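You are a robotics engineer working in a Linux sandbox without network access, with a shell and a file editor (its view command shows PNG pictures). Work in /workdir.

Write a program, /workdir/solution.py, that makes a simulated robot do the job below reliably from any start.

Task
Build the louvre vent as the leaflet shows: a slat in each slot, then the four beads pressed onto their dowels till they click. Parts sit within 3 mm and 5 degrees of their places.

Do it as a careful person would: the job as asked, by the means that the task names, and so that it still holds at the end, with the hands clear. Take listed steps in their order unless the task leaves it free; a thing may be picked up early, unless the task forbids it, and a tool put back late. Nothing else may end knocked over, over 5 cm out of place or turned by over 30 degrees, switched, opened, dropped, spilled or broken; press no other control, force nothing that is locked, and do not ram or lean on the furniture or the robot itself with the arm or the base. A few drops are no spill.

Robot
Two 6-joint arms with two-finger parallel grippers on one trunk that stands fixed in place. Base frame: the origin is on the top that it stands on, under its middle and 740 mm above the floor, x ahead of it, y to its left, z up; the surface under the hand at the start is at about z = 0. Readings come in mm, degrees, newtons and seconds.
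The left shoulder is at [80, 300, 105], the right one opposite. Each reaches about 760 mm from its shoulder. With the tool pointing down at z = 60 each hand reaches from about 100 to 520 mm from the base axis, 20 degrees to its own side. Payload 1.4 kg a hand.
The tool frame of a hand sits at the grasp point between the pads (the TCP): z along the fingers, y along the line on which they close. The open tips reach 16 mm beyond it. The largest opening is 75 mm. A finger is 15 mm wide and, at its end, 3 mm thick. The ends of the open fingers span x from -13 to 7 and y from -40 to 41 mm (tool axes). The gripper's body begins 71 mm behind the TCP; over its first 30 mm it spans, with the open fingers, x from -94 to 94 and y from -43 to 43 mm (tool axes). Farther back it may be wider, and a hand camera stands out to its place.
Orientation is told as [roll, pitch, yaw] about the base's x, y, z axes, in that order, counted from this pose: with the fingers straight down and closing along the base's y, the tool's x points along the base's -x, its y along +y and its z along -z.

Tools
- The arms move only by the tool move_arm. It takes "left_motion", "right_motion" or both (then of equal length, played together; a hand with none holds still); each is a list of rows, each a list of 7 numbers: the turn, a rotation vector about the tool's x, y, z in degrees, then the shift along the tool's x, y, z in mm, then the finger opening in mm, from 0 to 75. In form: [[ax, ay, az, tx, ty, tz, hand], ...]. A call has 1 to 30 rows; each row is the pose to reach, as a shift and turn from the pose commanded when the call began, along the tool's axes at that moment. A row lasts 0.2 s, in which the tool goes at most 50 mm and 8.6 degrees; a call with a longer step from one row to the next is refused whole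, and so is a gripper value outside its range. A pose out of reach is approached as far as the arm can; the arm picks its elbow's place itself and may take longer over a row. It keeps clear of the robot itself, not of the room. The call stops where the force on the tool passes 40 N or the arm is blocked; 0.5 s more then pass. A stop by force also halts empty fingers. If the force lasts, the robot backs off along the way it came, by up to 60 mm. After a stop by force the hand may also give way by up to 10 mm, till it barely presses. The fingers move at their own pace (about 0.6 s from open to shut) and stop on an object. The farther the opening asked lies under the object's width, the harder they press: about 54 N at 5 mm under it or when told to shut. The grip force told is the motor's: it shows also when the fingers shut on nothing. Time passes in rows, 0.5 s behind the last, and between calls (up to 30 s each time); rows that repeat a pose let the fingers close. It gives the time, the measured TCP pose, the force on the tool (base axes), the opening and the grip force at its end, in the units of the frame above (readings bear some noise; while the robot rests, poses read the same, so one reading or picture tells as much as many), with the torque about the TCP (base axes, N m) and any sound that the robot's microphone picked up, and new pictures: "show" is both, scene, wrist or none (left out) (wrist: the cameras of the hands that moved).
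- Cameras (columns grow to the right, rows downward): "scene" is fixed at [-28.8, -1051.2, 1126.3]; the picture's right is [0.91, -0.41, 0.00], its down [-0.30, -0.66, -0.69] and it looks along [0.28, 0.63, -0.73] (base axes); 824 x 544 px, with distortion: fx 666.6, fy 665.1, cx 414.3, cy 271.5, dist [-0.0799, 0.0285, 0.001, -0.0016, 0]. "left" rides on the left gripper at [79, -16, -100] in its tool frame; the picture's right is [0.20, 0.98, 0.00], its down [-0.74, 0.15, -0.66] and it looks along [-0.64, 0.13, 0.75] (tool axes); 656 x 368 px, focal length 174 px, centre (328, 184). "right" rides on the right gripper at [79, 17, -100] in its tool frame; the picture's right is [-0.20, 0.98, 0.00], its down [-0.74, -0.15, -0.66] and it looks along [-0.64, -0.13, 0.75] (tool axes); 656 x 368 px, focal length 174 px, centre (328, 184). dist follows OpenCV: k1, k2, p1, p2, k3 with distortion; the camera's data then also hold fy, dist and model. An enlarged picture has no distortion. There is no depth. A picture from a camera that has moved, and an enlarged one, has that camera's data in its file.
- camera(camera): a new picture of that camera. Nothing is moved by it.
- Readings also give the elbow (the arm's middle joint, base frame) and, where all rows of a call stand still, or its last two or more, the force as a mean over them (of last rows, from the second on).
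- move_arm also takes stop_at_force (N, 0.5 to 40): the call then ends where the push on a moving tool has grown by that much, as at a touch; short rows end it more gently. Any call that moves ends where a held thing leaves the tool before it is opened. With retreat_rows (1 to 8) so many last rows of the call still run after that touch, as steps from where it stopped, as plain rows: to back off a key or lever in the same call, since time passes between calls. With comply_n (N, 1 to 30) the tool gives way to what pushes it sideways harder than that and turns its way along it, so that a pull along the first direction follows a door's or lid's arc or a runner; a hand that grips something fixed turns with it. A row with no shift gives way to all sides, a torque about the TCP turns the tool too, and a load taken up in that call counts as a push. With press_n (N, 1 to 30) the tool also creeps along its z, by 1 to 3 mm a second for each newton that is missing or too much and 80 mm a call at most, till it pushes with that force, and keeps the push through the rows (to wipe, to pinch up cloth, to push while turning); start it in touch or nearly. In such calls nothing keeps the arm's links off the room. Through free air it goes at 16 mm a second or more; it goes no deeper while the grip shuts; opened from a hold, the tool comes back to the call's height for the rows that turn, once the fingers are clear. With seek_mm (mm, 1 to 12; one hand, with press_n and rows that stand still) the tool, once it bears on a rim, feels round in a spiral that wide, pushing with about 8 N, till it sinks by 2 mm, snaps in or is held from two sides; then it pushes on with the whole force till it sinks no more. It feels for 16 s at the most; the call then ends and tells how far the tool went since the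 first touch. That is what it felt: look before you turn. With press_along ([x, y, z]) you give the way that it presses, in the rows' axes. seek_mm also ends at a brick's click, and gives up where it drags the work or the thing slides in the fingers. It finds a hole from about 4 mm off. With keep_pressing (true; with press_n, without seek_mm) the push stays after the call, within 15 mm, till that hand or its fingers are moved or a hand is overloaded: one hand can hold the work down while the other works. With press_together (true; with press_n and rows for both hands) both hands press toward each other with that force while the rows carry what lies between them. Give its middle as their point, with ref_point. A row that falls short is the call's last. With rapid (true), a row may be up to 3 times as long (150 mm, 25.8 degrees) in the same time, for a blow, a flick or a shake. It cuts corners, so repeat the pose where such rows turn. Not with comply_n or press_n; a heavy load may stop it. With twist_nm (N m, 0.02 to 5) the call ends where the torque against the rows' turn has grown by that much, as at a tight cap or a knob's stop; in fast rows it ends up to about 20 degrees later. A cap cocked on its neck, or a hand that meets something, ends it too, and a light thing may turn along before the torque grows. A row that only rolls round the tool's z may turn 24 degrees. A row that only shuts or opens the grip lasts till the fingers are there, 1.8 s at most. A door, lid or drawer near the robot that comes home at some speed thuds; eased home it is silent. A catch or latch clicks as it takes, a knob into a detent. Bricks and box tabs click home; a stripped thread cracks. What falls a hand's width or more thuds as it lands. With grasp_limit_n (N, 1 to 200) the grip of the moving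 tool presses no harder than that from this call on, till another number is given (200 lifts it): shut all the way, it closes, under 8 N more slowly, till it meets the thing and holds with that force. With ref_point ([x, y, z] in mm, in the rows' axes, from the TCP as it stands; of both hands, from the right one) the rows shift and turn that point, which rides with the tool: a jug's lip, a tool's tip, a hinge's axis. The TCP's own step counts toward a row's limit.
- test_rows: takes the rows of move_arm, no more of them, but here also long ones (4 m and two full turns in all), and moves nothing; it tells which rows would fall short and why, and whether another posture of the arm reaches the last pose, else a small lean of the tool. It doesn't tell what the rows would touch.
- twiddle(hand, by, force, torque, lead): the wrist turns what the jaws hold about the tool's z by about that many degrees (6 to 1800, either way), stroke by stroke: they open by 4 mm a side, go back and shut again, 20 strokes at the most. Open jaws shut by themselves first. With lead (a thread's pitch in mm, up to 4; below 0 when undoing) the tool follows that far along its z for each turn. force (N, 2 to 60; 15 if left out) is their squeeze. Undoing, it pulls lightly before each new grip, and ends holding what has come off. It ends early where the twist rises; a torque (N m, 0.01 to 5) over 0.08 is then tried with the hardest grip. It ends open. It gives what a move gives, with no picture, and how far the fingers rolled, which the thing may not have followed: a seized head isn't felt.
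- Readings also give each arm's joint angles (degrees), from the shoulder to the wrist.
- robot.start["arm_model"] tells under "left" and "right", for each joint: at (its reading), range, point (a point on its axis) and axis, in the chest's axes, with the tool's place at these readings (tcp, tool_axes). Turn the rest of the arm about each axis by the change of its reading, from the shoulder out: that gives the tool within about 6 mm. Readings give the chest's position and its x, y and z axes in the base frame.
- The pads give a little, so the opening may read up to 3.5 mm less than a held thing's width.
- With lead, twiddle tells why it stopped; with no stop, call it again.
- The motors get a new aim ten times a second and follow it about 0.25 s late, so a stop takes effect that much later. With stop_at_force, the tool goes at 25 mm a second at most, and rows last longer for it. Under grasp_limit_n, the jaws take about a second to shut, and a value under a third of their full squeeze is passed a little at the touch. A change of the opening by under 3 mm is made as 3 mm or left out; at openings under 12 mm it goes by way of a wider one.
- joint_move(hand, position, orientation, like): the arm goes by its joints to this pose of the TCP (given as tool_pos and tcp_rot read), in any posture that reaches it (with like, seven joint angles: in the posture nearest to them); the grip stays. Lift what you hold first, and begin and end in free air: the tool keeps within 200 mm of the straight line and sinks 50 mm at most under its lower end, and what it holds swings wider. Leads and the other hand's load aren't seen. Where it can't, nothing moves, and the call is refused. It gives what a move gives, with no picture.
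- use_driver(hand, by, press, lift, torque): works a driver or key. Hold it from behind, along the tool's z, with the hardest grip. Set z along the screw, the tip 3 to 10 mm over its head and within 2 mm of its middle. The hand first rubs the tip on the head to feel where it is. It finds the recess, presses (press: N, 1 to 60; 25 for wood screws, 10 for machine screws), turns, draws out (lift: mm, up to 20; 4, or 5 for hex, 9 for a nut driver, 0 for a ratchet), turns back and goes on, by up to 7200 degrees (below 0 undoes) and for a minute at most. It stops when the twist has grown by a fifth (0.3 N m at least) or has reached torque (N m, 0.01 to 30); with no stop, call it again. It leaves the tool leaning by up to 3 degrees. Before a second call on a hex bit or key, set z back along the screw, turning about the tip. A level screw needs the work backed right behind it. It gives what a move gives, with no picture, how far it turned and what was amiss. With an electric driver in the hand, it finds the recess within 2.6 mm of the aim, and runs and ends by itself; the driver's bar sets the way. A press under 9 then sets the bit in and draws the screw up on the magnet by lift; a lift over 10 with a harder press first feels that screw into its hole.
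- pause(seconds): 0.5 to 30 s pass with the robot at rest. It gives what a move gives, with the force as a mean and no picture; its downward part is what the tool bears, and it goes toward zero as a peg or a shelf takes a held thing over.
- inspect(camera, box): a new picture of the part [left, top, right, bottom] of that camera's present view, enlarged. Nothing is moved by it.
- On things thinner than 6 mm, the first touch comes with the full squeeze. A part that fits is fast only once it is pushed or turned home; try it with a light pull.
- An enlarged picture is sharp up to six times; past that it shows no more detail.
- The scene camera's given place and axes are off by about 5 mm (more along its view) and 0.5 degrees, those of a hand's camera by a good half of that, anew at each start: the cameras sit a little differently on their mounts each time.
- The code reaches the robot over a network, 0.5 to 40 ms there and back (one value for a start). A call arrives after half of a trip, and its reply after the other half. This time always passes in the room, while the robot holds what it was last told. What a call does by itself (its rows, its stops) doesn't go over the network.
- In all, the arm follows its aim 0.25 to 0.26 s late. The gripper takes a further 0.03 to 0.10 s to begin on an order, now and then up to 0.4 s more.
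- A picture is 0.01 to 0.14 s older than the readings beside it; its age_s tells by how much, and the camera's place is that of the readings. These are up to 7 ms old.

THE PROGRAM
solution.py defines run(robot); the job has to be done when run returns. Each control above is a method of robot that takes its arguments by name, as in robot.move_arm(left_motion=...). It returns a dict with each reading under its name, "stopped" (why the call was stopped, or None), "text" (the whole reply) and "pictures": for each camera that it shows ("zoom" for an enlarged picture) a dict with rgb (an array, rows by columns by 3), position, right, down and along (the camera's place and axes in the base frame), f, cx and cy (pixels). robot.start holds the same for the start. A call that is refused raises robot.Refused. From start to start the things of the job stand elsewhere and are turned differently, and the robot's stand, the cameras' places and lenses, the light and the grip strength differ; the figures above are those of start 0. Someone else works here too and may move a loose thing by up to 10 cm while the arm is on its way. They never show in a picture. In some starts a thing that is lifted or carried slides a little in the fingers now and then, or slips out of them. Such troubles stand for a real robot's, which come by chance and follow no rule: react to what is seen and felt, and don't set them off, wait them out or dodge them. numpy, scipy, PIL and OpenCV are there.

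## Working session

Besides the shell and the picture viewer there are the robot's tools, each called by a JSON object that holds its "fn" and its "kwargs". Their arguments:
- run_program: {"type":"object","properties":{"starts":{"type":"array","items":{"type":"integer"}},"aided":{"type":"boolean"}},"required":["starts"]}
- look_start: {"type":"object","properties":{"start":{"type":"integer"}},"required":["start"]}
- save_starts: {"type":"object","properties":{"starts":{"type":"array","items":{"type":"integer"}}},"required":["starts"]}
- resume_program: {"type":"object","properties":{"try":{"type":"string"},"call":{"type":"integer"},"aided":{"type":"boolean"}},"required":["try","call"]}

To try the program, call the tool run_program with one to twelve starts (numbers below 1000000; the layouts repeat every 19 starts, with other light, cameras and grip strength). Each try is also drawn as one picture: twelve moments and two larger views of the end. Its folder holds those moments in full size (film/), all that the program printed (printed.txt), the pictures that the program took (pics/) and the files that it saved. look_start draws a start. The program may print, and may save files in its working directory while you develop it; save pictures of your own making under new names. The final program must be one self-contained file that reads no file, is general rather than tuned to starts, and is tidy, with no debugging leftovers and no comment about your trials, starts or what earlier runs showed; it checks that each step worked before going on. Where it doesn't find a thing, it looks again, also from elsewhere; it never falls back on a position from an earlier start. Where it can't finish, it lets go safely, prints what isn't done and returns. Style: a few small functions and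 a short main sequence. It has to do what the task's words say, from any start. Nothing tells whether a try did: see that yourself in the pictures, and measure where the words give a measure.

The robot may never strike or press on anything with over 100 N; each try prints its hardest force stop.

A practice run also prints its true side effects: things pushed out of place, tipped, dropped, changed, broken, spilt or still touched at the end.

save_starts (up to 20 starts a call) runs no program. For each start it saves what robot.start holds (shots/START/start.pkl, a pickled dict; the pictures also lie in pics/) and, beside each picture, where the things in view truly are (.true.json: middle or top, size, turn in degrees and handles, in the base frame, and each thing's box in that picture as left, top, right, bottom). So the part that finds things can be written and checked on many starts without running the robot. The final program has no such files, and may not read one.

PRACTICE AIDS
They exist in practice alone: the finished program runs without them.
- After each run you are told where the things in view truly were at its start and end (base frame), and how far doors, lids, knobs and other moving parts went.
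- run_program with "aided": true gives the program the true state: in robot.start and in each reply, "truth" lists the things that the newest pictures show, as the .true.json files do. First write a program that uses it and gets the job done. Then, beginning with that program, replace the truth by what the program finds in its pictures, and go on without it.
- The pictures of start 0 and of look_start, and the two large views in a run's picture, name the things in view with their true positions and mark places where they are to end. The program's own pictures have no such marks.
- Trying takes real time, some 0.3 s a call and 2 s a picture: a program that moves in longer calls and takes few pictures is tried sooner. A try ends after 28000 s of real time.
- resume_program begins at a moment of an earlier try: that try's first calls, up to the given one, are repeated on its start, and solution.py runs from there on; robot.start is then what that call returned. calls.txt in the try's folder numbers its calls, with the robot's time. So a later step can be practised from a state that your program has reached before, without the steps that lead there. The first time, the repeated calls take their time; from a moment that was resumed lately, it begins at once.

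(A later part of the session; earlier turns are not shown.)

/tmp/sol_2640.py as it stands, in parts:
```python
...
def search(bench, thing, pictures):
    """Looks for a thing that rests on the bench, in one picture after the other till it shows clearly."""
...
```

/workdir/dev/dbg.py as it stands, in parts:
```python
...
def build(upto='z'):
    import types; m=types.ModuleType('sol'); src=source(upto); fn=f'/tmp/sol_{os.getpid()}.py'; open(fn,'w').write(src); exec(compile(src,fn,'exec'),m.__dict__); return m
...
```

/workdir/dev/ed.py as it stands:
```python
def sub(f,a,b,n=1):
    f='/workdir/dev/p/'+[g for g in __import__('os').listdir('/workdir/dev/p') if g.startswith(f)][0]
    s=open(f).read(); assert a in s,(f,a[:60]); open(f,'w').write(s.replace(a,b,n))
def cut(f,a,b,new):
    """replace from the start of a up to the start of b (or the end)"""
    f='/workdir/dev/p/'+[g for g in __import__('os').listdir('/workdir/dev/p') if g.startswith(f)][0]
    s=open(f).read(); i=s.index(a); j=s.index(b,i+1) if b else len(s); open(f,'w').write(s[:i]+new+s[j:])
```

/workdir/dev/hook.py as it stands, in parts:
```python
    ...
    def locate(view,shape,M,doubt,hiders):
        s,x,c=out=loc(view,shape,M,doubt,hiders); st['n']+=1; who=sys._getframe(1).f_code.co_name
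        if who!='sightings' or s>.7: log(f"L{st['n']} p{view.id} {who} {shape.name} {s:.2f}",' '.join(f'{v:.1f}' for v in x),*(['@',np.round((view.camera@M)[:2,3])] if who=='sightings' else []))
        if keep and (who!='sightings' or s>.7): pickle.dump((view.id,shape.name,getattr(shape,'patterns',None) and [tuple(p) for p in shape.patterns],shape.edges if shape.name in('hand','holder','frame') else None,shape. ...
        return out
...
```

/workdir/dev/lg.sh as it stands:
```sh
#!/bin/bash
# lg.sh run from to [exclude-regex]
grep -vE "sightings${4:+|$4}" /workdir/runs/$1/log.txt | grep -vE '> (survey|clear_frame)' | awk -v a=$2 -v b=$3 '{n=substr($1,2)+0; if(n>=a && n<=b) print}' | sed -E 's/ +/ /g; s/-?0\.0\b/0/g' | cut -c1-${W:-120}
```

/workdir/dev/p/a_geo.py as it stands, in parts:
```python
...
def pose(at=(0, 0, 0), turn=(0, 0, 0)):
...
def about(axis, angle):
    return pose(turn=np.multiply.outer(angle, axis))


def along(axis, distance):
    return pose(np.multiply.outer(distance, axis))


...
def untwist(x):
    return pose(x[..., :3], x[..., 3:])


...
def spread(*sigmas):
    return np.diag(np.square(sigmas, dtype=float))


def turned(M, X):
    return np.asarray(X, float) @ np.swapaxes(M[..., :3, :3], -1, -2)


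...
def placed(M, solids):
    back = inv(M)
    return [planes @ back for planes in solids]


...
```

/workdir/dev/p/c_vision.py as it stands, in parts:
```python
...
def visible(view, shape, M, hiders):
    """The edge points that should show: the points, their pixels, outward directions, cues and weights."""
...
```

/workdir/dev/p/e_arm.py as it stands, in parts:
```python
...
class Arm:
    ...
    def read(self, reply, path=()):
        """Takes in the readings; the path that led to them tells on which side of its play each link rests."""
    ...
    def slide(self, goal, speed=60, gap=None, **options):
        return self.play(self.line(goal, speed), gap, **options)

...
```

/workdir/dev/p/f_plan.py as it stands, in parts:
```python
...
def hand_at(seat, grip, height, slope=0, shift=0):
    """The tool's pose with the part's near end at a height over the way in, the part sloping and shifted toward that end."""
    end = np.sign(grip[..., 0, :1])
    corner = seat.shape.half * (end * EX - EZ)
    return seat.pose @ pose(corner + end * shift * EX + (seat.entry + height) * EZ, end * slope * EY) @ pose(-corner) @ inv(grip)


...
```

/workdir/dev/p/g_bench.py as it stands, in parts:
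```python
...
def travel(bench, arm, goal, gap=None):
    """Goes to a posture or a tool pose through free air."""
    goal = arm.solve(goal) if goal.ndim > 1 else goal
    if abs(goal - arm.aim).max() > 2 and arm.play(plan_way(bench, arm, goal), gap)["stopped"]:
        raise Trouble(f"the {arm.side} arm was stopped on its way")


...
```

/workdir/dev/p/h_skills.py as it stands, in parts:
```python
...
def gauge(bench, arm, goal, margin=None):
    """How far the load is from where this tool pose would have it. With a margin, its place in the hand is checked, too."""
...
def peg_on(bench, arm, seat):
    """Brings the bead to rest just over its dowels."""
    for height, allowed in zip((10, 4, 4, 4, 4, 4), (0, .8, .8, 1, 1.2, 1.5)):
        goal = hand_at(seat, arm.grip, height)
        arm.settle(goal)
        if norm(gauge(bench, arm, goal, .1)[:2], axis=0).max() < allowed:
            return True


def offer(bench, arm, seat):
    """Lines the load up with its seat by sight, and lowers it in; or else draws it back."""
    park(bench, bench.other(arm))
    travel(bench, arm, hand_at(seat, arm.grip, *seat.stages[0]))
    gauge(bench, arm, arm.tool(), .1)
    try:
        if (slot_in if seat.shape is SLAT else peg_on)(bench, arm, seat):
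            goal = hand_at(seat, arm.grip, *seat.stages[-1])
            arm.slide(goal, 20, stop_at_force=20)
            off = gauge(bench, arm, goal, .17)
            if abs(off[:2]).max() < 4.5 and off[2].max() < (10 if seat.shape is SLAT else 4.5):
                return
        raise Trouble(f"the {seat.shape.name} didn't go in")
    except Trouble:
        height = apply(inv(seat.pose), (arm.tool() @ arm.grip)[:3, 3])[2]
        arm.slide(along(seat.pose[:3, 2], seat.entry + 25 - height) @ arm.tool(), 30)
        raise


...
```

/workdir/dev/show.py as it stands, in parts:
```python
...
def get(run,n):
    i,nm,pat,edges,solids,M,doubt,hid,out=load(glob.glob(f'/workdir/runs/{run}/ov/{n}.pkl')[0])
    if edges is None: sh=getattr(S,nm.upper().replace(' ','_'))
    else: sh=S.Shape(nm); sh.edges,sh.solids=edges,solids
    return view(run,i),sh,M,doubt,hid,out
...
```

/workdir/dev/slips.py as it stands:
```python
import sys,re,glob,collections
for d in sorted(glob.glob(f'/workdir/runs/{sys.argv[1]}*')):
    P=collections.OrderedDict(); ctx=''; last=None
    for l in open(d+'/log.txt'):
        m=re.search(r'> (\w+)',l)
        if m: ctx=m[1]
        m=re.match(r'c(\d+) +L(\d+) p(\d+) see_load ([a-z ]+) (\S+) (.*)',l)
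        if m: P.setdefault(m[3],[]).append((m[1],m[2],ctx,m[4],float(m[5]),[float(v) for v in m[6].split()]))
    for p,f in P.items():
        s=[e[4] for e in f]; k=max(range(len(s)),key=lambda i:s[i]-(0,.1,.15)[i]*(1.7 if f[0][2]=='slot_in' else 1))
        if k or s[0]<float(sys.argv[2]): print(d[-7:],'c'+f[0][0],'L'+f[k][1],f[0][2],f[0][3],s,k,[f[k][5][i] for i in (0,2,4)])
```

```bash
cd /workdir/dev; python3 slips.py 020 .6 | cut -c1-120; cat t9.py | head -40; for r in 1 7 8 10; do grep -c . ../runs/020_start$r/log.txt; grep PRINT ../runs/020_start$r/log.txt; tail -1 ../runs/020_start$r/printed.txt; done
```

```text
_start1 c157 L232 offer slat [0.61, 0.8, 0.82] 1 [1.4, -0.0, -5.5]
_start1 c174 L239 slot_in slat [0.64, 0.83] 1 [-1.0, 0.0, 4.7]
_start1 c201 L251 offer slat [0.6, 0.59, 0.85] 2 [-0.1, -4.2, -1.3]
_start1 c239 L267 offer slat [0.65, 0.71, 0.83] 2 [-1.4, -2.8, -0.0]
_start1 c441 L337 take slat [0.75, 0.88] 1 [-0.8, -0.0, 2.0]
_start1 c500 L357 take long bead [0.57, 0.63, 0.92] 2 [-1.3, -11.7, 4.8]
_start1 c582 L405 take short bead [0.32, 0.48, 0.93] 2 [-0.1, -10.0, -10.1]
start10 c209 L165 offer slat [0.61, 0.61, 0.8] 2 [2.9, -2.7, 0.4]
start10 c321 L204 hand_over slat [0.69, 0.7, 0.87] 2 [2.1, 1.2, -0.8]
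start10 c435 L245 hand_over slat [0.7, 0.8, 0.87] 2 [1.3, -0.6, -0.2]
start10 c565 L306 take short bead [0.38, 0.5, 0.93] 2 [-4.1, -5.3, 0.9]
start10 c620 L338 peg_on short bead [0.34, 0.87] 1 [-0.1, 0.6, 4.8]
_start3 c107 L477 offer slat [0.63, 0.63, 0.79] 2 [0.0, -3.3, -0.2]
_start3 c224 L599 offer slat [0.54, 0.76, 0.85] 2 [-0.5, -5.4, -3.5]
_start3 c274 L627 offer slat [0.74, 0.87] 1 [2.0, -0.2, -4.6]
_start5 c66 L128 hand_over slat [0.47, 0.6, 0.65] 1 [1.3, -0.1, 5.3]
_start5 c100 L139 hand_over slat [0.56, 0.64, 0.82] 2 [1.6, -1.2, -1.3]
_start5 c235 L182 hand_over slat [0.53, 0.56, 0.81] 2 [2.5, 0.4, -1.3]
_start5 c306 L209 hand_over slat [0.65, 0.78, 0.85] 2 [1.4, 5.3, -0.2]
_start5 c325 L217 hand_over slat [0.56, 0.67, 0.81] 2 [-1.5, -6.3, -1.2]
_start5 c343 L226 hand_over slat [0.68, 0.66, 0.85] 2 [1.5, -1.8, 1.4]
_start7 c549 L283 peg_on short bead [0.45, 0.89] 1 [-0.2, 0.1, 4.5]
_start8 c61 L115 offer slat [0.55, 0.59, 0.81] 2 [0.2, -3.5, -1.1]
_start8 c78 L121 slot_in slat [0.51, 0.78, 0.85] 1 [-1.2, -0.0, 4.6]
_start8 c95 L131 offer slat [0.67, 0.69, 0.84] 2 [0.0, -4.2, -1.2]
_start8 c112 L137 slot_in slat [0.6, 0.82] 1 [-1.3, 0.1, 4.5]
_start8 c163 L161 offer slat [0.43, 0.77, 0.85] 2 [-1.4, -3.7, -1.2]
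_start8 c180 L167 slot_in slat [0.5, 0.79, 0.86] 1 [-1.2, 0.2, 4.4]
_start8 c307 L210 take slat [0.77, 0.88] 1 [-0.7, -0.1, 1.1]
_start8 c324 L216 hand_over slat [0.71, 0.83, 0.89] 2 [1.5, -0.1, -1.2]
_start8 c417 L252 take slat [0.7, 0.82, 0.85] 1 [-0.7, -0.1, 2.3]
from show import *
import show
S=build(); show.S=S
class B: things=[]
b=B()
for i in (5,6,10,12,14):
    v=view('020_start3',i); r=sorted(S.sightings(b,S.Thing(S.FRAME),v,v.camera),key=lambda s:-s[0])
    print(i,[(round(s,2),M[:2,3].round()) for s,M,_ in r[:2]])
for n in (187,193,214,270,284,312,316,317,345,354,465):
    v,sh,M,doubt,hid,(s,x,c)=get('020_start3',n); row=[]
    for w in (2.5,1,.6,.4):
        sh=S.copy.copy(sh); sh.edges=sh.edges.copy(); m=sh.edges['cue'][:,1]>0; sh.edges['cue'][m,1]=w
        row.append(round(S.locate(v,sh,M,doubt,hid)[0],2))
    X=S.grid(np.linspace(-.8,.8,9)*sh.half[0],(-4,4),[6]); c=S.sample(v.rgb,v.project(S.apply(M@S.untwist(x),X))[None])[0]; c=np.median(c,0)
    print(n,sh.name,(v.camera@M)[:2,3].round(),*row,c.round(),round(c[0]/c[1],2))
531
c591   PRINT Trying again: the short bead didn't go in
650 1108
506
c550   PRINT Trying again: the short bead didn't go in
611 954
533
c515   PRINT Trying again: the long bead didn't go in
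609 988
555
c621   PRINT Trying again: the short bead didn't go in
652 1050
```

```bash
cd /workdir/dev; cat > t10.py <<'E'
from show import *
import show,re
S=build(); show.S=S
for run in sys.argv[1:]:
    L=open(f'/workdir/runs/{run}/log.txt').read().split('\n'); ctx=''; done=set()
    for i,l in enumerate(L):
        m=re.search(r'> (\w+)',l)
        if m: ctx=m[1]
        m=re.match(r'c(\d+) +L(\d+) p(\d+) see_load slat (\S+)',l)
        if m and ctx=='offer' and m[3] not in done:
            done.add(m[3]); fr=[re.match(r'c\d+ +L(\d+) p%s see frame'%m[3],k) for k in L[i:i+5]]; fr=[k for k in fr if k][0]
            v,fs,FM,_,_,(s,fx,_)=get(run,fr[1]); FM=FM@S.untwist(fx)
            v,sh,M,doubt,hid,(s,x,c)=get(run,m[2])
            back=[p*(1,1,1,.25)-(0,0,0,.8) for p in S.placed(FM,fs.solids)]
            # grip from tight doubt: rebuild 'own'
            eye=S.pose((79,0,-100)); row=[]
            w0=S.visible(v,sh,M,hid)[4].sum(); w1=S.visible(v,sh,M,hid+back)[4].sum()
            D=[doubt]
            # own axes: pivot point from the covariance
            piv=np.linalg.lstsq(doubt[3:,3:],doubt[3:,:3],rcond=None)[0].T
            own=np.block([[np.eye(3),piv],[np.zeros((3,3)),np.eye(3)]])
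            for sl,sw in ((.6,.6),(.6,10),(6,8)):
                d=own@S.spread(sl,.3,sl,.6,sw,.3)@own.T
                s,x,_=S.locate(v,sh,M,d,hid+back); row.append(f'{s:.2f} [{x[0]:.1f} {x[2]:.1f} {x[4]:.1f}]')
            print(run[-7:],'c'+m[1],m[4],int(w0),int(w1),*row)
E
python3 t10.py 020_start1 020_start8 020_start10 020_start3
```

```text
_start1 c89 0.71 74 28 0.77 [0.1 0.0 -0.0] 0.77 [0.2 0.0 -0.5] 0.77 [0.2 -0.3 0.1]
_start1 c123 0.74 67 32 0.75 [0.1 0.0 -0.0] 0.75 [0.1 0.0 -0.3] 0.75 [0.1 0.1 -0.2]
_start1 c157 0.61 68 34 0.76 [-0.0 -0.0 -0.0] 0.76 [-0.0 -0.0 -0.0] 0.76 [-0.1 -0.2 -0.2]
_start1 c201 0.60 68 57 0.57 [-0.1 -0.1 -0.0] 0.59 [-0.1 -0.1 -0.4] 0.83 [-0.1 -4.2 -1.2]
_start1 c239 0.65 67 43 0.59 [0.0 -0.0 0.0] 0.56 [0.0 -0.0 0.4] 0.85 [-1.4 -2.8 -0.1]
_start1 c294 0.71 68 57 0.71 [-0.3 -0.1 0.0] 0.73 [-0.3 -0.1 0.3] 0.76 [-0.2 -3.0 1.0]
_start1 c351 0.69 66 57 0.71 [0.1 -0.1 -0.1] 0.73 [0.0 -0.1 -0.6] 0.76 [0.3 -2.6 0.8]
_start1 c407 0.73 67 58 0.78 [0.0 -0.1 -0.1] 0.78 [0.0 -0.1 -0.4] 0.81 [0.3 -2.4 1.1]
_start1 c463 0.81 67 58 0.81 [0.0 -0.1 -0.0] 0.83 [0.0 -0.1 -0.2] 0.87 [0.3 -2.2 1.3]
_start8 c61 0.55 66 30 0.79 [0.1 0.0 -0.0] 0.79 [0.1 0.0 -0.3] 0.79 [0.1 0.2 -0.3]
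_start8 c95 0.67 67 31 0.75 [-0.1 -0.0 0.0] 0.75 [-0.1 -0.0 0.1] 0.75 [-0.1 -0.1 -0.2]
_start8 c129 0.76 68 31 0.80 [-0.0 -0.0 0.0] 0.80 [-0.0 -0.0 0.0] 0.79 [-0.1 0.0 -0.1]
_start8 c163 0.43 67 30 0.64 [0.2 0.0 -0.0] 0.76 [-0.9 -0.1 3.1] 0.80 [-1.6 0.3 -0.2]
_start8 c218 0.74 66 55 0.77 [0.2 -0.1 -0.0] 0.77 [0.2 -0.1 -0.2] 0.81 [0.4 -1.8 0.6]
_start8 c272 0.77 66 55 0.82 [0.2 -0.1 -0.1] 0.82 [0.2 -0.1 -0.3] 0.82 [0.4 -1.7 0.7]
_start8 c327 0.74 67 54 0.80 [-0.0 -0.1 -0.1] 0.78 [-0.0 -0.1 -0.7] 0.77 [0.1 -1.3 -0.4]
_start8 c381 0.76 67 55 0.78 [-0.0 -0.1 -0.0] 0.79 [-0.0 -0.1 -0.1] 0.83 [0.2 -1.7 0.5]
_start8 c437 0.78 66 55 0.83 [0.0 -0.1 0.0] 0.81 [0.0 -0.1 0.2] 0.86 [0.4 -2.3 1.9]
start10 c47 0.75 69 35 0.65 [-0.1 -0.0 0.0] 0.65 [-0.1 -0.0 0.1] 0.77 [-2.1 -0.7 0.3]
start10 c85 0.88 70 34 0.82 [-0.6 -0.0 0.2] 0.79 [-0.5 -0.0 1.6] 0.82 [-0.8 0.4 -0.2]
start10 c121 0.72 70 36 0.63 [-0.2 -0.0 0.0] 0.77 [-1.4 -0.1 5.5] 0.82 [-2.5 -0.1 -0.1]
start10 c155 0.89 71 35 0.82 [-0.0 0.0 0.0] 0.82 [0.0 0.0 0.2] 0.82 [0.0 0.1 0.3]
start10 c209 0.61 70 60 0.61 [0.0 -0.1 -0.1] 0.61 [0.4 -0.0 -1.8] 0.82 [2.9 -2.6 0.3]
start10 c270 0.76 69 58 0.79 [0.1 -0.1 -0.1] 0.79 [0.0 -0.1 -0.6] 0.83 [0.4 -2.9 1.0]
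start10 c324 0.78 68 57 0.80 [-0.1 -0.2 -0.0] 0.80 [-0.1 -0.2 -0.2] 0.82 [0.0 -2.5 0.1]
start10 c380 0.80 69 59 0.83 [-0.0 -0.1 -0.1] 0.84 [-0.1 -0.1 -0.4] 0.84 [0.1 -2.3 0.6]
start10 c438 0.80 68 59 0.86 [-0.2 -0.2 -0.1] 0.86 [-0.2 -0.2 -0.2] 0.87 [-0.1 -2.0 -0.0]
_start3 c107 0.63 70 35 0.82 [-0.1 -0.0 0.0] 0.82 [-0.1 -0.0 0.3] 0.82 [-0.0 -0.6 0.3]
_start3 c224 0.54 69 31 0.80 [-0.3 -0.0 0.1] 0.80 [-0.2 -0.0 0.7] 0.80 [-0.3 -1.3 -0.3]
_start3 c244 0.72 69 35 0.62 [0.0 0.0 0.0] 0.81 [1.7 -0.1 -3.5] 0.81 [1.5 3.4 -1.6]
_start3 c259 0.77 75 30 0.61 [-0.0 0.1 0.1] 0.62 [-1.5 0.2 5.0] 0.76 [1.4 3.7 1.6]
_start3 c274 0.74 74 32 0.59 [-0.0 0.0 0.0] 0.64 [-1.2 0.2 3.7] 0.78 [1.3 2.7 0.6]
_start3 c289 0.87 72 32 0.79 [0.1 -0.0 0.0] 0.80 [-0.1 0.0 0.9] 0.80 [-0.2 0.0 1.9]
```

```bash
cd /workdir/dev; W=150 ./lg.sh 020_start1 583 612 'see frame'; echo; W=150 ./lg.sh 020_start7 503 530 'see frame'
```

```text
c584 L406 p159 see_load short bead 0.94 0 -0.1 -0.1 -0.2 -0.1 0
c584 = misfit [[0.1,0.1],[0.6,0.7],[-0.5,-0.1]]
c584 > peg_on right seat short bead@[237, -320, 46] t973
c586 L408 p160 see_load short bead 0.93 0 0 -0.1 -0.1 -0.1 0.1
c586 = misfit [[-0.3,-0.3],[-0.7,-0.4],[-0.9,-1.5]]
c588 L410 p161 see_load short bead 0.94 0 0.1 0.1 0.1 0.1 0.1
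c588 = misfit [[0.2,0.2],[0,0.1],[0,0.1]]
c589 STOP stopped in row 3 (right hand): the force on the tool changed by as much as was asked; the commanded pose now l
c590 L412 p162 see_load short bead 0.84 0 0.1 0.2 0.1 0.2 0
c590 = misfit [[-1.8,-1.8],[0.4,0.4],[5.4,4.6]]
c591 !! TROUBLE offer the short bead didn't go in
c591 PRINT Trying again: the short bead didn't go in
c591 > offer right seat short bead@[237, -320, 46] t987
c592 L414 p163 see_load short bead 0.94 0 -0.1 -0.1 -0.2 0 0
c592 = misfit [[0.6,0.6],[-0.2,-0.2],[-0.3,0]]
c592 > peg_on right seat short bead@[237, -320, 46] t987
c595 L416 p164 see_load short bead 0.92 0 0.1 0.1 0.1 0.1 0
c595 = misfit [[-0.1,-0.1],[0.5,0.5],[-0.2,-0.4]]
c597 L418 p165 see_load short bead 0.94 0 0 0.1 0 0.1 0
c597 = misfit [[0.4,0.4],[0.1,0],[0.1,-0.1]]
c599 L420 p166 see_load short bead 0.87 -0.1 0 0 0 0 -0.1
c599 = misfit [[0.7,0.7],[0.1,0.1],[-0.2,0.2]]
c601 > drive_home right short bead@[237, -320, 50] seat short bead@[237, -320, 46] 2 t1004
c603 L423 p167 see short bead 0.88 0.2 0.2 -0.6 0.5 0.5 -0.1
c603 = misfit [[0.2,0.2],[0.4,0.1],[2.1,0.8]]
c603 > press [237, -320, 53, 0, 0, 0] 1 25 t1007
c607 STOP stopped in row 13 (right hand): the force on the tool changed by as much as was asked; the commanded pose now 
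c607 TXT heard: snap
c610 L426 p169 see short bead 0.88 0 0.3 -1.8 0.6 0.4 -0.2
c610 = misfit [[0,0],[0.7,0.1],[0.7,-0.3]]
c610 > fill seat short bead@[236, 34, 46] t1022
c610 > take seat short bead@[236, 34, 46] t1022
c610 = plan_pick left short bead@[434, 280, 6] short bead@[434, 280, 6] [-1, 0, 13, 0, -170, 0]

c508 L257 p136 see_load long bead 0.93 0.1 0.2 0 0.2 0 -0.4
c508 > offer right seat long bead@[269, -41, 46] t778
c510 L258 p137 see_load long bead 0.89 0 -0.1 0.3 0 -0.1 0.1
c510 = misfit [[0.3,0.3],[0,0.1],[0.1,0.9]]
c510 > peg_on right seat long bead@[269, -41, 46] t783
c512 L260 p138 see_load long bead 0.91 0 0 0.1 0 0 0
c512 = misfit [[0,0],[0.1,0],[0,-1.1]]
c515 L262 p139 see_load long bead 0.82 -0.1 0 0 0 -0.5 0.1
c515 = misfit [[0.3,0.3],[-0.4,0.1],[-1.1,1.3]]
c517 L264 p140 see_load long bead 0.85 0 0 0.1 0 0 0
c517 = misfit [[-0.1,-0.1],[-0.3,-0.7],[-0.1,-0.8]]
c519 > drive_home right long bead@[269, -41, 50] seat long bead@[269, -41, 46] 1 t797
c521 L267 p141 see long bead 0.89 -0.6 -0.9 -1.4 -0.1 -0.1 0
c521 = misfit [[-0.6,-0.6],[-0.9,-0.8],[0.3,0.8]]
c521 > press [269, -41, 53, 0, 0, 90] 1 25 t801
c525 STOP stopped in row 14 (right hand): the force on the tool changed by as much as was asked; the commanded pose now 
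c525 TXT heard: snap
c528 L270 p143 see long bead 0.72 0.1 -0.8 -3.0 -0.2 0 -0.1
c528 = misfit [[0.1,0.1],[-0.6,-0.9],[-1.1,-0.9]]
c528 > fill seat short bead@[346, -217, 46] t813
c528 > take seat short bead@[346, -217, 46] t813
c528 = plan_pick right short bead@[451, -373, 6] short bead@[451, -373, 6] [-1, 0, 13, 0, -170, 0]
c530 L271 p144 see short bead 0.92 -0.9 0.1 0.6 0.1 0 0.1
c530 = plan_pick right short bead@[450, -373, 6] short bead@[450, -373, 6] [-1, 0, 13, 0, -170, 0]
```

```bash
cd /workdir/dev; for r in 1 7 8 10; do grep -B7 "TROUBLE offer" ../runs/020_start$r/log.txt | grep -E "misfit|see_load|STOP" | sed -E 's/ +/ /g' | cut -c1-100; echo; done; echo ALL; for r in 1 7 8 10; do awk '/> peg_on/{f=1} /> (drive_home|offer)/{if(f)print last; f=0} /misfit/{last=$0}' ../runs/020_start$r/log.txt | sed -E 's/ +/ /g'; done
```

```text
c588 L410 p161 see_load short bead 0.94 -0.0 0.1 0.1 0.1 0.1 0.1
c588 = misfit [[0.2,0.2],[-0.0,0.1],[-0.0,0.1]]
c589 STOP stopped in row 3 (right hand): the force on the tool changed by as much as was asked; the 
c590 L412 p162 see_load short bead 0.84 0.0 0.1 0.2 0.1 0.2 -0.0
c590 = misfit [[-1.8,-1.8],[0.4,0.4],[5.4,4.6]]

c547 L280 p150 see_load short bead 0.88 0.1 0.0 0.0 0.0 -0.0 0.0
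c547 = misfit [[0.5,0.5],[0.5,-0.0],[-1.4,-1.0]]
c549 L282 p151 see_load short bead 0.45 0.2 0.1 0.1 0.1 0.1 0.1
c549 L283 p151 see_load short bead 0.89 -0.2 -0.0 0.1 0.0 4.5 -0.0
c549 = misfit [[0.3,-0.1],[0.6,0.3],[7.7,-3.0]]

c512 L295 p139 see_load long bead 0.88 -0.0 -0.2 0.0 -0.2 -0.4 -0.1
c512 = misfit [[0.4,0.4],[0.5,0.4],[-1.7,0.8]]
c513 STOP stopped in row 3 (right hand): the force on the tool changed by as much as was asked; the 
c514 L297 p140 see_load long bead 0.90 0.2 0.0 -0.1 -0.1 0.2 0.0
c514 = misfit [[-0.0,-0.0],[1.1,1.0],[5.0,5.3]]

c618 L335 p173 see_load short bead 0.93 0.0 0.0 -0.0 0.0 0.1 -0.0
c618 = misfit [[0.4,0.4],[-0.6,-0.4],[-1.4,-1.5]]
c620 L337 p174 see_load short bead 0.34 0.3 -0.0 -0.0 -0.0 -0.0 -0.0
c620 L338 p174 see_load short bead 0.87 -0.1 0.0 0.6 -0.0 4.8 -0.0
c620 = misfit [[0.2,-0.2],[-0.8,-0.6],[8.2,-2.8]]

ALL
c512 = misfit [[0.7,0.7],[-0.4,0.3],[-0.7,0.4]]
c550 = misfit [[-0.1,-0.1],[0.1,-0.3],[-1.3,-1.1]]
c590 = misfit [[-1.8,-1.8],[0.4,0.4],[5.4,4.6]]
c599 = misfit [[0.7,0.7],[0.1,0.1],[-0.2,0.2]]
c635 = misfit [[-0.5,-0.5],[-0.1,-0.3],[0.1,0.3]]
c471 = misfit [[-0.3,-0.3],[0.5,0.2],[-0.0,-0.7]]
c517 = misfit [[-0.1,-0.1],[-0.3,-0.7],[-0.1,-0.8]]
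c549 = misfit [[0.3,-0.1],[0.6,0.3],[7.7,-3.0]]
c562 = misfit [[0.3,0.3],[0.4,0.0],[-0.5,-0.2]]
c598 = misfit [[-0.2,-0.2],[-0.1,0.1],[-0.7,-0.3]]
c481 = misfit [[0.4,0.4],[-0.7,-1.3],[-0.3,1.1]]
c514 = misfit [[-0.0,-0.0],[1.1,1.0],[5.0,5.3]]
c529 = misfit [[0.6,0.6],[-0.4,-0.3],[0.2,0.4]]
c563 = misfit [[0.5,0.5],[0.0,0.3],[0.3,-0.7]]
c596 = misfit [[-0.1,-0.1],[-0.8,-0.4],[0.1,0.1]]
c496 = misfit [[0.4,0.4],[0.4,-0.2],[0.6,-0.4]]
c537 = misfit [[-0.4,-0.4],[-0.5,-0.8],[-0.5,0.0]]
c579 = misfit [[-0.1,-0.1],[0.3,0.3],[1.4,1.3]]
c620 = misfit [[0.2,-0.2],[-0.8,-0.6],[8.2,-2.8]]
c639 = misfit [[-0.5,-0.5],[-0.2,-0.4],[-0.3,-0.5]]
```

```bash
cd /workdir/dev; python3 - <<'E'
from ed import *
sub('h','''    """Brings the bead to rest just over its dowels."""''','''    """Brings the bead to rest just over its dowels, and wiggles it onto their tips."""''')
sub('h','''        if norm(gauge(bench, arm, goal, .1)[:2], axis=0).max() < allowed:
            return True
''','''        if norm(gauge(bench, arm, goal, .1)[:2], axis=0).max() < allowed:
            for k in range(9):
                aside = along(turned(about(EZ, 150 * k), EX), min(k, 1.5))
                arm.slide(aside @ hand_at(seat, arm.grip, -1.5 - k / 4), 15, stop_at_force=25)
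            return True
''')
sub('h','''    travel(bench, arm, hand_at(seat, arm.grip, *seat.stages[0]))
''','''    travel(bench, arm, hand_at(seat, arm.grip, *seat.stages[0]) @ along(EY, -10 * arm.sign))
''')
E
python3 -c "from dbg import *; build()"; rm -rf ../runs/014_* ../runs/019_*
```

```text
(no output)
```

{"fn": "run_program", "kwargs": {"starts": [3,4,5,11,9,12,13,14]}}

```text
start 3: the program ran to its end; ended at 1203 s after 626 calls; force stops 0; side effects: none; picture: runs/021_start3/film.png
truly, at the start (base frame, mm): louvre slat middle [241.0, 549.0, 28.0], turned -119.0 degrees; louvre slat middle [220.0, 512.0, 28.0], turned -119.0 degrees; louvre slat middle [199.0, 475.0, 28.0], turned -119.0 degrees; louvre slat middle [179.0, 439.0, 28.0], turned -119.0 degrees; louvre slat middle [158.0, 402.0, 28.0], turned -119.0 degrees; louvre slat middle [247.0, -153.0, 28.0], turned -87.0 degrees; louvre slat middle [249.0, -195.0, 28.0], turned -87.0 degrees; louvre slat middle [252.0, -237.0, 28.0], turned -87.0 degrees; louvre slat middle [254.0, -279.0, 28.0], turned -87.0 degrees; long bead middle [516.0, -38.0, 6.0], turned 93.0 degrees; short bead middle [467.0, 445.0, 6.0], turned 170.0 degrees; long bead middle [328.0, 153.0, 6.0], turned -74.0 degrees; short bead middle [442.0, -140.0, 6.0], turned -14.0 degrees; slat holder middle [250.0, -216.0, 11.0], turned -87.0 degrees; slat holder middle [199.0, 475.0, 11.0], turned -119.0 degrees; leaflet middle [662.0, 152.0, 133.0], turned -93.0 degrees
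truly, at the end (base frame, mm): louvre slat middle [335.0, 254.0, 20.0], turned -90.0 degrees; louvre slat middle [335.0, 220.0, 20.0], turned -90.0 degrees; louvre slat middle [335.0, 152.0, 20.0], turned -90.0 degrees; louvre slat middle [335.0, 186.0, 20.0], turned -90.0 degrees; louvre slat middle [335.0, 288.0, 20.0], turned -90.0 degrees; louvre slat middle [335.0, 16.0, 20.0], turned -90.0 degrees; louvre slat middle [335.0, 50.0, 20.0], turned -90.0 degrees; louvre slat middle [335.0, 84.0, 20.0], turned -90.0 degrees; louvre slat middle [335.0, 118.0, 20.0], turned -90.0 degrees; long bead middle [258.0, 150.0, 46.0], turned 90.0 degrees; short bead middle [335.0, 327.0, 46.0], turned 90.0 degrees; long bead middle [411.0, 150.0, 46.0], turned -90.0 degrees; short bead middle [335.0, -27.0, 46.0], turned -90.0 degrees; slat holder middle [202.0, 479.0, 11.0], turned -120.0 degrees; slat holder middle [251.0, -215.0, 11.0], turned -87.0 degrees
626 1121

start 4: the program ran to its end; ended at 686 s after 352 calls; force stops 0; side effects: none; picture: runs/021_start4/film.png
truly, at the start (base frame, mm): louvre slat middle [196.0, 356.0, 28.0], turned -96.0 degrees; louvre slat middle [192.0, 315.0, 28.0], turned -96.0 degrees; louvre slat middle [188.0, 273.0, 28.0], turned -96.0 degrees; louvre slat middle [184.0, 231.0, 28.0], turned -96.0 degrees; louvre slat middle [180.0, 189.0, 28.0], turned -96.0 degrees; louvre slat middle [245.0, -408.0, 28.0], turned -107.0 degrees; louvre slat middle [233.0, -448.0, 28.0], turned -107.0 degrees; louvre slat middle [221.0, -488.0, 28.0], turned -107.0 degrees; louvre slat middle [209.0, -529.0, 28.0], turned -107.0 degrees; long bead middle [433.0, -102.0, 6.0], turned -89.0 degrees; short bead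 middle [513.0, 283.0, 6.0], turned 147.0 degrees; long bead middle [484.0, -95.0, 6.0], turned -90.0 degrees; short bead middle [413.0, -444.0, 6.0], turned 127.0 degrees; slat holder middle [188.0, 273.0, 11.0], turned -96.0 degrees; slat holder middle [227.0, -468.0, 11.0], turned -107.0 degrees; leaflet middle [616.0, -123.0, 133.0], turned -92.0 degrees
truly, at the end (base frame, mm): louvre slat middle [285.0, -30.0, 20.0], turned -90.0 degrees; louvre slat middle [193.0, 314.0, 28.0], turned -96.0 degrees; louvre slat middle [188.0, 272.0, 28.0], turned -96.0 degrees; louvre slat middle [285.0, -64.0, 20.0], turned 90.0 degrees; louvre slat middle [285.0, -98.0, 20.0], turned 90.0 degrees; louvre slat middle [285.0, -234.0, 20.0], turned -90.0 degrees; louvre slat middle [285.0, -200.0, 20.0], turned -90.0 degrees; louvre slat middle [285.0, -166.0, 20.0], turned -90.0 degrees; louvre slat middle [285.0, -132.0, 20.0], turned -90.0 degrees; long bead middle [433.0, -102.0, 6.0], turned -89.0 degrees; short bead middle [513.0, 283.0, 6.0], turned 147.0 degrees; long bead middle [484.0, -95.0, 6.0], turned -90.0 degrees; short bead middle [413.0, -444.0, 6.0], turned 127.0 degrees; slat holder middle [227.0, -469.0, 11.0], turned -106.0 degrees; slat holder middle [188.0, 272.0, 11.0], turned -96.0 degrees
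c350 Trying again: no slat can be reached
c350 Trying again: no slat can be reached
c350 Trying again: no slat can be reached
c350 Trying again: no slat can be reached
c350 Trying again: no slat can be reached
c350 Trying again: no slat can be reached
c350 Stopped, as no slat can be reached. Not done: slat 8, slat 9, long bead 1, long bead 2, short bead 1, short bead 2
352 660

start 5: the program ran to its end; ended at 935 s after 508 calls; force stops 0; side effects: none; picture: runs/021_start5/film.png
truly, at the start (base frame, mm): louvre slat middle [335.0, 222.0, 28.0], turned -106.0 degrees; louvre slat middle [323.0, 182.0, 28.0], turned -106.0 degrees; louvre slat middle [312.0, 141.0, 28.0], turned -106.0 degrees; louvre slat middle [300.0, 101.0, 28.0], turned -106.0 degrees; louvre slat middle [289.0, 61.0, 28.0], turned -106.0 degrees; louvre slat middle [177.0, -521.0, 28.0], turned -63.0 degrees; louvre slat middle [196.0, -558.0, 28.0], turned -63.0 degrees; louvre slat middle [215.0, -595.0, 28.0], turned -63.0 degrees; louvre slat middle [234.0, -633.0, 28.0], turned -63.0 degrees; long bead middle [475.0, -151.0, 6.0], turned -94.0 degrees; short bead middle [550.0, 173.0, 6.0], turned -137.0 degrees; long bead middle [533.0, -250.0, 6.0], turned -90.0 degrees; short bead middle [505.0, -569.0, 6.0], turned 72.0 degrees; slat holder middle [312.0, 141.0, 11.0], turned -106.0 degrees; leaflet middle [665.0, -260.0, 133.0], turned -91.0 degrees; slat holder middle [205.0, -577.0, 11.0], turned -63.0 degrees
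truly, at the end (base frame, mm): louvre slat middle [335.0, -112.0, 20.0], turned 90.0 degrees; louvre slat middle [335.0, -146.0, 20.0], turned -90.0 degrees; louvre slat middle [335.0, -180.0, 20.0], turned 90.0 degrees; louvre slat middle [335.0, -214.0, 20.0], turned 90.0 degrees; louvre slat middle [335.0, -248.0, 20.0], turned -90.0 degrees; louvre slat middle [335.0, -384.0, 20.0], turned -90.0 degrees; louvre slat middle [336.0, -350.0, 20.0], turned -90.0 degrees; louvre slat middle [335.0, -316.0, 20.0], turned -90.0 degrees; louvre slat middle [335.0, -282.0, 20.0], turned -90.0 degrees; long bead middle [411.0, -250.0, 46.0], turned -90.0 degrees; short bead middle [550.0, 173.0, 6.0], turned -137.0 degrees; long bead middle [533.0, -250.0, 6.0], turned -90.0 degrees; short bead middle [505.0, -569.0, 6.0], turned 72.0 degrees; slat holder middle [207.0, -579.0, 11.0], turned -63.0 degrees
c360 Trying again: the slat is not where it was
c507 Trying again: no long bead can be reached
c507 Trying again: no long bead can be reached
c507 Trying again: no long bead can be reached
c507 Trying again: no long bead can be reached
c507 Trying again: no long bead can be reached
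c507 Trying again: no long bead can be reached
c507 Stopped, as no long bead can be reached. Not done: long bead 2, short bead 1, short bead 2
508 837

start 11: the program ran to its end; ended at 2544 s after 1162 calls; force stops 0; side effects: none; picture: runs/021_start11/film.png
truly, at the start (base frame, mm): louvre slat middle [225.0, 303.0, 28.0], turned -77.0 degrees; louvre slat middle [234.0, 262.0, 28.0], turned -77.0 degrees; louvre slat middle [243.0, 221.0, 28.0], turned -77.0 degrees; louvre slat middle [252.0, 180.0, 28.0], turned -77.0 degrees; louvre slat middle [261.0, 139.0, 28.0], turned -77.0 degrees; louvre slat middle [198.0, -337.0, 28.0], turned -100.0 degrees; louvre slat middle [190.0, -378.0, 28.0], turned -100.0 degrees; louvre slat middle [182.0, -419.0, 28.0], turned -100.0 degrees; louvre slat middle [175.0, -461.0, 28.0], turned -100.0 degrees; long bead middle [480.0, 4.0, 6.0], turned -89.0 degrees; short bead middle [206.0, 397.0, 6.0], turned 90.0 degrees; long bead middle [533.0, -100.0, 6.0], turned -90.0 degrees; short bead middle [413.0, -442.0, 6.0], turned -20.0 degrees; slat holder middle [243.0, 221.0, 11.0], turned -77.0 degrees; slat holder middle [186.0, -399.0, 11.0], turned -100.0 degrees; leaflet middle [668.0, -94.0, 133.0], turned -90.0 degrees
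truly, at the end (base frame, mm): louvre slat middle [335.0, -30.0, 20.0], turned 90.0 degrees; louvre slat middle [335.0, -64.0, 20.0], turned 90.0 degrees; louvre slat middle [335.0, -98.0, 20.0], turned 90.0 degrees; louvre slat middle [335.0, -132.0, 20.0], turned 90.0 degrees; louvre slat middle [335.0, -200.0, 20.0], turned -90.0 degrees; louvre slat middle [335.0, -166.0, 20.0], turned 90.0 degrees; louvre slat middle [335.0, 38.0, 20.0], turned 90.0 degrees; louvre slat middle [335.0, -234.0, 20.0], turned -90.0 degrees; louvre slat middle [335.0, 4.0, 20.0], turned -90.0 degrees; long bead middle [411.0, -100.0, 46.0], turned -90.0 degrees; short bead middle [335.0, 77.0, 46.0], turned 90.0 degrees; long bead middle [258.0, -100.0, 46.0], turned -90.0 degrees; short bead middle [335.0, -277.0, 46.0], turned 90.0 degrees; slat holder middle [186.0, -400.0, 11.0], turned -100.0 degrees; slat holder middle [243.0, 220.0, 11.0], turned -78.0 degrees
c147 Trying again: the slat doesn't show in the hand
c182 Trying again: the holder couldn't be gripped
c299 Trying again: the slat didn't go in
c501 Trying again: the slat didn't go in
c521 Trying again: the slat didn't go in
c541 Trying again: the slat didn't go in
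c561 Trying again: the slat didn't go in
c581 Trying again: the slat didn't go in
c658 Trying again: the slat didn't go in
c678 Trying again: the slat didn't go in
c698 Trying again: the slat didn't go in
c732 Trying again: the holder couldn't be gripped
c780 Trying again: no slat can be reached
c826 Trying again: no slat can be reached
1162 2420

start 9: the program ran to its end; ended at 1300 s after 666 calls; force stops 0; side effects: none; picture: runs/021_start9/film.png
truly, at the start (base frame, mm): louvre slat middle [299.0, 420.0, 28.0], turned -101.0 degrees; louvre slat middle [292.0, 379.0, 28.0], turned -101.0 degrees; louvre slat middle [284.0, 337.0, 28.0], turned -101.0 degrees; louvre slat middle [276.0, 296.0, 28.0], turned -101.0 degrees; louvre slat middle [268.0, 255.0, 28.0], turned -101.0 degrees; louvre slat middle [245.0, -345.0, 28.0], turned -99.0 degrees; louvre slat middle [238.0, -386.0, 28.0], turned -99.0 degrees; louvre slat middle [231.0, -428.0, 28.0], turned -99.0 degrees; louvre slat middle [224.0, -469.0, 28.0], turned -99.0 degrees; long bead middle [481.0, -30.0, 6.0], turned -91.0 degrees; short bead middle [462.0, 295.0, 6.0], turned -60.0 degrees; long bead middle [532.0, -111.0, 6.0], turned -91.0 degrees; short bead middle [503.0, -354.0, 6.0], turned 119.0 degrees; slat holder middle [284.0, 337.0, 11.0], turned -101.0 degrees; slat holder middle [234.0, -407.0, 11.0], turned -99.0 degrees; leaflet middle [666.0, -51.0, 133.0], turned -89.0 degrees
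truly, at the end (base frame, mm): louvre slat middle [335.0, 88.0, 20.0], turned -90.0 degrees; louvre slat middle [335.0, 54.0, 20.0], turned 90.0 degrees; louvre slat middle [335.0, 20.0, 20.0], turned 90.0 degrees; louvre slat middle [335.0, -14.0, 20.0], turned 90.0 degrees; louvre slat middle [335.0, -48.0, 20.0], turned 90.0 degrees; louvre slat middle [335.0, -184.0, 20.0], turned -90.0 degrees; louvre slat middle [335.0, -150.0, 20.0], turned -90.0 degrees; louvre slat middle [334.0, -116.0, 20.0], turned -90.0 degrees; louvre slat middle [335.0, -82.0, 20.0], turned -90.0 degrees; long bead middle [412.0, -50.0, 46.0], turned -90.0 degrees; short bead middle [335.0, 127.0, 46.0], turned -90.0 degrees; long bead middle [258.0, -50.0, 46.0], turned -90.0 degrees; short bead middle [335.0, -227.0, 46.0], turned 90.0 degrees; slat holder middle [234.0, -409.0, 11.0], turned -99.0 degrees; slat holder middle [284.0, 338.0, 11.0], turned -101.0 degrees
666 1167

start 12: the program ran to its end; ended at 961 s after 580 calls; force stops 0; side effects: none; picture: runs/021_start12/film.png
truly, at the start (base frame, mm): louvre slat middle [234.0, 227.0, 28.0], turned -82.0 degrees; louvre slat middle [240.0, 186.0, 28.0], turned -82.0 degrees; louvre slat middle [246.0, 144.0, 28.0], turned -82.0 degrees; louvre slat middle [252.0, 103.0, 28.0], turned -82.0 degrees; louvre slat middle [258.0, 61.0, 28.0], turned -82.0 degrees; louvre slat middle [274.0, -480.0, 28.0], turned -107.0 degrees; louvre slat middle [262.0, -520.0, 28.0], turned -107.0 degrees; louvre slat middle [250.0, -560.0, 28.0], turned -107.0 degrees; louvre slat middle [238.0, -601.0, 28.0], turned -107.0 degrees; long bead middle [425.0, -164.0, 6.0], turned -94.0 degrees; short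 bead middle [270.0, 331.0, 6.0], turned 81.0 degrees; long bead middle [483.0, -216.0, 6.0], turned -90.0 degrees; short bead middle [517.0, -470.0, 6.0], turned -101.0 degrees; leaflet middle [620.0, -206.0, 133.0], turned -89.0 degrees; slat holder middle [246.0, 144.0, 11.0], turned -82.0 degrees; slat holder middle [256.0, -540.0, 11.0], turned -107.0 degrees
truly, at the end (base frame, mm): louvre slat middle [285.0, -62.0, 20.0], turned 90.0 degrees; louvre slat middle [285.0, -96.0, 20.0], turned 90.0 degrees; louvre slat middle [285.0, -130.0, 20.0], turned 90.0 degrees; louvre slat middle [285.0, -164.0, 20.0], turned -90.0 degrees; louvre slat middle [285.0, -198.0, 20.0], turned -90.0 degrees; louvre slat middle [286.0, -334.0, 20.0], turned -90.0 degrees; louvre slat middle [285.0, -300.0, 20.0], turned -90.0 degrees; louvre slat middle [285.0, -266.0, 20.0], turned -90.0 degrees; louvre slat middle [285.0, -232.0, 20.0], turned -90.0 degrees; long bead middle [362.0, -200.0, 46.0], turned -90.0 degrees; short bead middle [285.0, -23.0, 46.0], turned 90.0 degrees; long bead middle [209.0, -200.0, 46.0], turned 90.0 degrees; short bead middle [285.0, -377.0, 46.0], turned -90.0 degrees; slat holder middle [255.0, -543.0, 11.0], turned -106.0 degrees; slat holder middle [246.0, 145.0, 11.0], turned -82.0 degrees
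580 861

start 13: the program ran to its end; ended at 609 s after 382 calls; force stops 0; side effects: lv slat4 is still touched; picture: runs/021_start13/film.png
truly, at the start (base frame, mm): louvre slat middle [271.0, 337.0, 28.0], turned -99.0 degrees; louvre slat middle [264.0, 295.0, 28.0], turned -99.0 degrees; louvre slat middle [258.0, 254.0, 28.0], turned -99.0 degrees; louvre slat middle [251.0, 212.0, 28.0], turned -99.0 degrees; louvre slat middle [200.0, -393.0, 28.0], turned -96.0 degrees; louvre slat middle [195.0, -435.0, 28.0], turned -96.0 degrees; louvre slat middle [190.0, -476.0, 28.0], turned -96.0 degrees; louvre slat middle [186.0, -518.0, 28.0], turned -96.0 degrees; long bead middle [428.0, -195.0, 6.0], turned -89.0 degrees; short bead middle [548.0, 197.0, 6.0], turned -49.0 degrees; long bead middle [484.0, -83.0, 6.0], turned -89.0 degrees; short bead middle [405.0, -500.0, 6.0], turned 57.0 degrees; slat holder middle [258.0, 254.0, 11.0], turned -99.0 degrees; leaflet middle [614.0, -126.0, 133.0], turned -88.0 degrees; slat holder middle [193.0, -455.0, 11.0], turned -96.0 degrees
truly, at the end (base frame, mm): louvre slat middle [271.0, 335.0, 28.0], turned -99.0 degrees; louvre slat middle [264.0, 294.0, 28.0], turned -99.0 degrees; louvre slat middle [258.0, 253.0, 28.0], turned -99.0 degrees; louvre slat middle [251.0, 211.0, 28.0], turned -99.0 degrees; louvre slat middle [95.0, -503.0, 127.0], turned 3.0 degrees; louvre slat middle [285.0, -132.0, 20.0], turned -90.0 degrees; louvre slat middle [285.0, -234.0, 20.0], turned -90.0 degrees; louvre slat middle [285.0, -200.0, 20.0], turned -90.0 degrees; louvre slat middle [285.0, -166.0, 20.0], turned -90.0 degrees; long bead middle [428.0, -195.0, 6.0], turned -89.0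 degrees; short bead middle [548.0, 197.0, 6.0], turned -49.0 degrees; long bead middle [484.0, -83.0, 6.0], turned -89.0 degrees; short bead middle [405.0, -500.0, 6.0], turned 57.0 degrees; slat holder middle [193.0, -457.0, 11.0], turned -96.0 degrees; slat holder middle [258.0, 253.0, 11.0], turned -99.0 degrees
c257 Trying again: the slat didn't go in
c279 Trying again: the slat didn't go in
c299 Trying again: the slat didn't go in
c319 Trying again: the slat didn't go in
c339 Trying again: the slat didn't go in
c359 Trying again: the slat didn't go in
c381 Stopped, as the slat didn't go in. Not done: slat 5, slat 6, slat 7, slat 8, slat 9, long bead 1, long bead 2, short bead 1, short bead 2
c381 The right arm stays where it is: there is no free place on the bench
382 655

start 14: the program ran to its end; ended at 1128 s after 598 calls; force stops 1, the hardest at 48 N; side effects: none; picture: runs/021_start14/film.png
truly, at the start (base frame, mm): louvre slat middle [301.0, 416.0, 28.0], turned -67.0 degrees; louvre slat middle [318.0, 377.0, 28.0], turned -67.0 degrees; louvre slat middle [334.0, 339.0, 28.0], turned -67.0 degrees; louvre slat middle [351.0, 300.0, 28.0], turned -67.0 degrees; louvre slat middle [367.0, 262.0, 28.0], turned -67.0 degrees; louvre slat middle [190.0, -295.0, 28.0], turned -70.0 degrees; louvre slat middle [204.0, -334.0, 28.0], turned -70.0 degrees; louvre slat middle [219.0, -373.0, 28.0], turned -70.0 degrees; louvre slat middle [233.0, -413.0, 28.0], turned -70.0 degrees; long bead middle [475.0, -51.0, 6.0], turned -90.0 degrees; short bead middle [605.0, 314.0, 6.0], turned 153.0 degrees; long bead middle [518.0, -26.0, 6.0], turned -89.0 degrees; short bead middle [473.0, -426.0, 6.0], turned -105.0 degrees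; slat holder middle [334.0, 339.0, 11.0], turned -67.0 degrees; slat holder middle [211.0, -354.0, 11.0], turned -70.0 degrees; leaflet middle [666.0, -36.0, 133.0], turned -88.0 degrees
truly, at the end (base frame, mm): louvre slat middle [140.0, 37.0, 18.0], turned -152.0 degrees; louvre slat middle [335.0, -36.0, 36.0], turned -98.0 degrees; louvre slat middle [335.0, -48.0, 20.0], turned -90.0 degrees; louvre slat middle [335.0, -82.0, 20.0], turned -90.0 degrees; louvre slat middle [335.0, -116.0, 20.0], turned -90.0 degrees; louvre slat middle [190.0, -296.0, 28.0], turned -70.0 degrees; louvre slat middle [205.0, -335.0, 28.0], turned -70.0 degrees; louvre slat middle [335.0, -184.0, 20.0], turned -90.0 degrees; louvre slat middle [335.0, -150.0, 20.0], turned -90.0 degrees; long bead middle [475.0, -51.0, 6.0], turned -90.0 degrees; short bead middle [605.0, 314.0, 6.0], turned 153.0 degrees; long bead middle [518.0, -26.0, 6.0], turned -89.0 degrees; short bead middle [473.0, -426.0, 6.0], turned -105.0 degrees; slat holder middle [212.0, -355.0, 11.0], turned -70.0 degrees; slat holder middle [335.0, 338.0, 11.0], turned -67.0 degrees
c364 Trying again: the slat is not in its seat
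c466 Trying again: the slat didn't go in
c492 Trying again: the slat didn't go in
c516 Trying again: the slat didn't go in
c540 Trying again: the slat didn't go in
c566 Trying again: the slat didn't go in
c592 Stopped, as the slat didn't go in. Not done: slat 6, slat 7, slat 8, slat 9, long bead 1, long bead 2, short bead 1, short bead 2
598 1041
```

```bash
cd /workdir/dev; grep FOUND ../runs/021_start{4,5,11,13,14}/log.txt | cut -c1-400; grep -E "plan_pick|TROUBLE" ../runs/021_start4/log.txt | sed -E 's/ +/ /g' | cut -c1-130 | tail -16; echo; grep -E "plan_pick|TROUBLE" ../runs/021_start5/log.txt | sed -E 's/ +/ /g' | cut -c1-130 | tail -12 | head -8
```

```text
../runs/021_start4/log.txt:c47  FOUND [('leaflet', [519, -119, -2]), ('frame', [283, -98, 0]), ('holder', [186, 277, -6]), ('holder', [225, -469, -17]), ('long bead', [484, -94, -90]), ('long bead', [434, -102, -89]), ('short bead', [411, -445, 37]), ('short bead', [514, 289, 57])] []
../runs/021_start5/log.txt:c44  FOUND [('leaflet', [577, -252, -1]), ('frame', [341, -245, 0]), ('holder', [319, 151, -16]), ('holder', [210, -575, 27]), ('long bead', [543, -244, -90]), ('long bead', [483, -144, 86]), ('short bead', [512, -566, -18]), ('short bead', [555, 181, -47])] []
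../runs/021_start11/log.txt:c73  FOUND [('leaflet', [585, -100, 0]), ('frame', [344, -100, 0]), ('holder', [253, 221, 12]), ('holder', [204, -358, -11]), ('long bead', [490, 3, -89]), ('long bead', [544, -102, -90]), ('short bead', [216, 397, 0]), ('short bead', [420, -447, 70])] []
../runs/021_start13/log.txt:c65  FOUND [('leaflet', [521, -136, 1]), ('frame', [283, -103, 0]), ('holder', [256, 254, -9]), ('holder', [186, -465, -6]), ('long bead', [481, -85, -89]), ('long bead', [427, -198, -89]), ('short bead', [543, 196, 42]), ('short bead', [404, -509, -33])] []
../runs/021_start14/log.txt:c65  FOUND [('leaflet', [583, -42, 2]), ('frame', [343, -50, 0]), ('holder', [340, 338, 23]), ('holder', [222, -355, 21]), ('long bead', [527, -26, -89]), ('long bead', [484, -51, -90]), ('short bead', [612, 317, 63]), ('short bead', [484, -425, -15])] []
c121 = plan_pick right holder@[222, -468, 0] slat@[216, -488, 28] [0, 0, 21, 0, 180, 0]
c153 = plan_pick right holder@[222, -469, 0] slat@[204, -529, 28] [0, 0, 21, 0, 180, 0]
c155 = plan_pick right holder@[222, -469, 0] slat@[203, -529, 28] [0, 0, 21, 0, 180, 0]
c187 = plan_pick left holder@[186, 277, 0] slat@[177, 194, 28] [0, 0, 21, 0, 180, 0]
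c192 = plan_pick left holder@[188, 276, 0] slat@[179, 193, 28] [0, 0, 21, 0, 180, 0]
c242 = plan_pick left holder@[188, 276, 0] slat@[183, 234, 28] [-1, 0, 21, 0, 170, 0]
c247 = plan_pick left holder@[187, 276, 0] slat@[183, 235, 28] [-1, 0, 21, 0, 170, 0]
c297 = plan_pick left holder@[187, 276, 0] slat@[196, 360, 28] [-2, 0, 21, 0, 160, 0]
c301 = plan_pick left holder@[187, 276, 0] slat@[196, 360, 28] [-2, 0, 21, 0, 160, 0]
c350 !! TROUBLE plan_pick no slat can be reached
c350 !! TROUBLE plan_pick no slat can be reached
c350 !! TROUBLE plan_pick no slat can be reached
c350 !! TROUBLE plan_pick no slat can be reached
c350 !! TROUBLE plan_pick no slat can be reached
c350 !! TROUBLE plan_pick no slat can be reached
c350 !! TROUBLE plan_pick no slat can be reached

c360 !! TROUBLE hand_over the slat is not where it was
c400 = plan_pick left holder@[319, 148, 0] slat@[342, 229, 28] [0, 0, 21, 0, 180, 0]
c404 = plan_pick left holder@[319, 148, 0] slat@[341, 229, 28] [0, 0, 21, 0, 180, 0]
c459 = plan_pick right long bead@[483, -144, 6] long bead@[483, -144, 6] [-45, 0, 21, 0, -170, 0]
c461 = plan_pick right long bead@[483, -146, 6] long bead@[483, -146, 6] [-44, 0, 5, 179, 0, 16]
c507 !! TROUBLE plan_pick no long bead can be reached
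c507 !! TROUBLE plan_pick no long bead can be reached
c507 !! TROUBLE plan_pick no long bead can be reached
```

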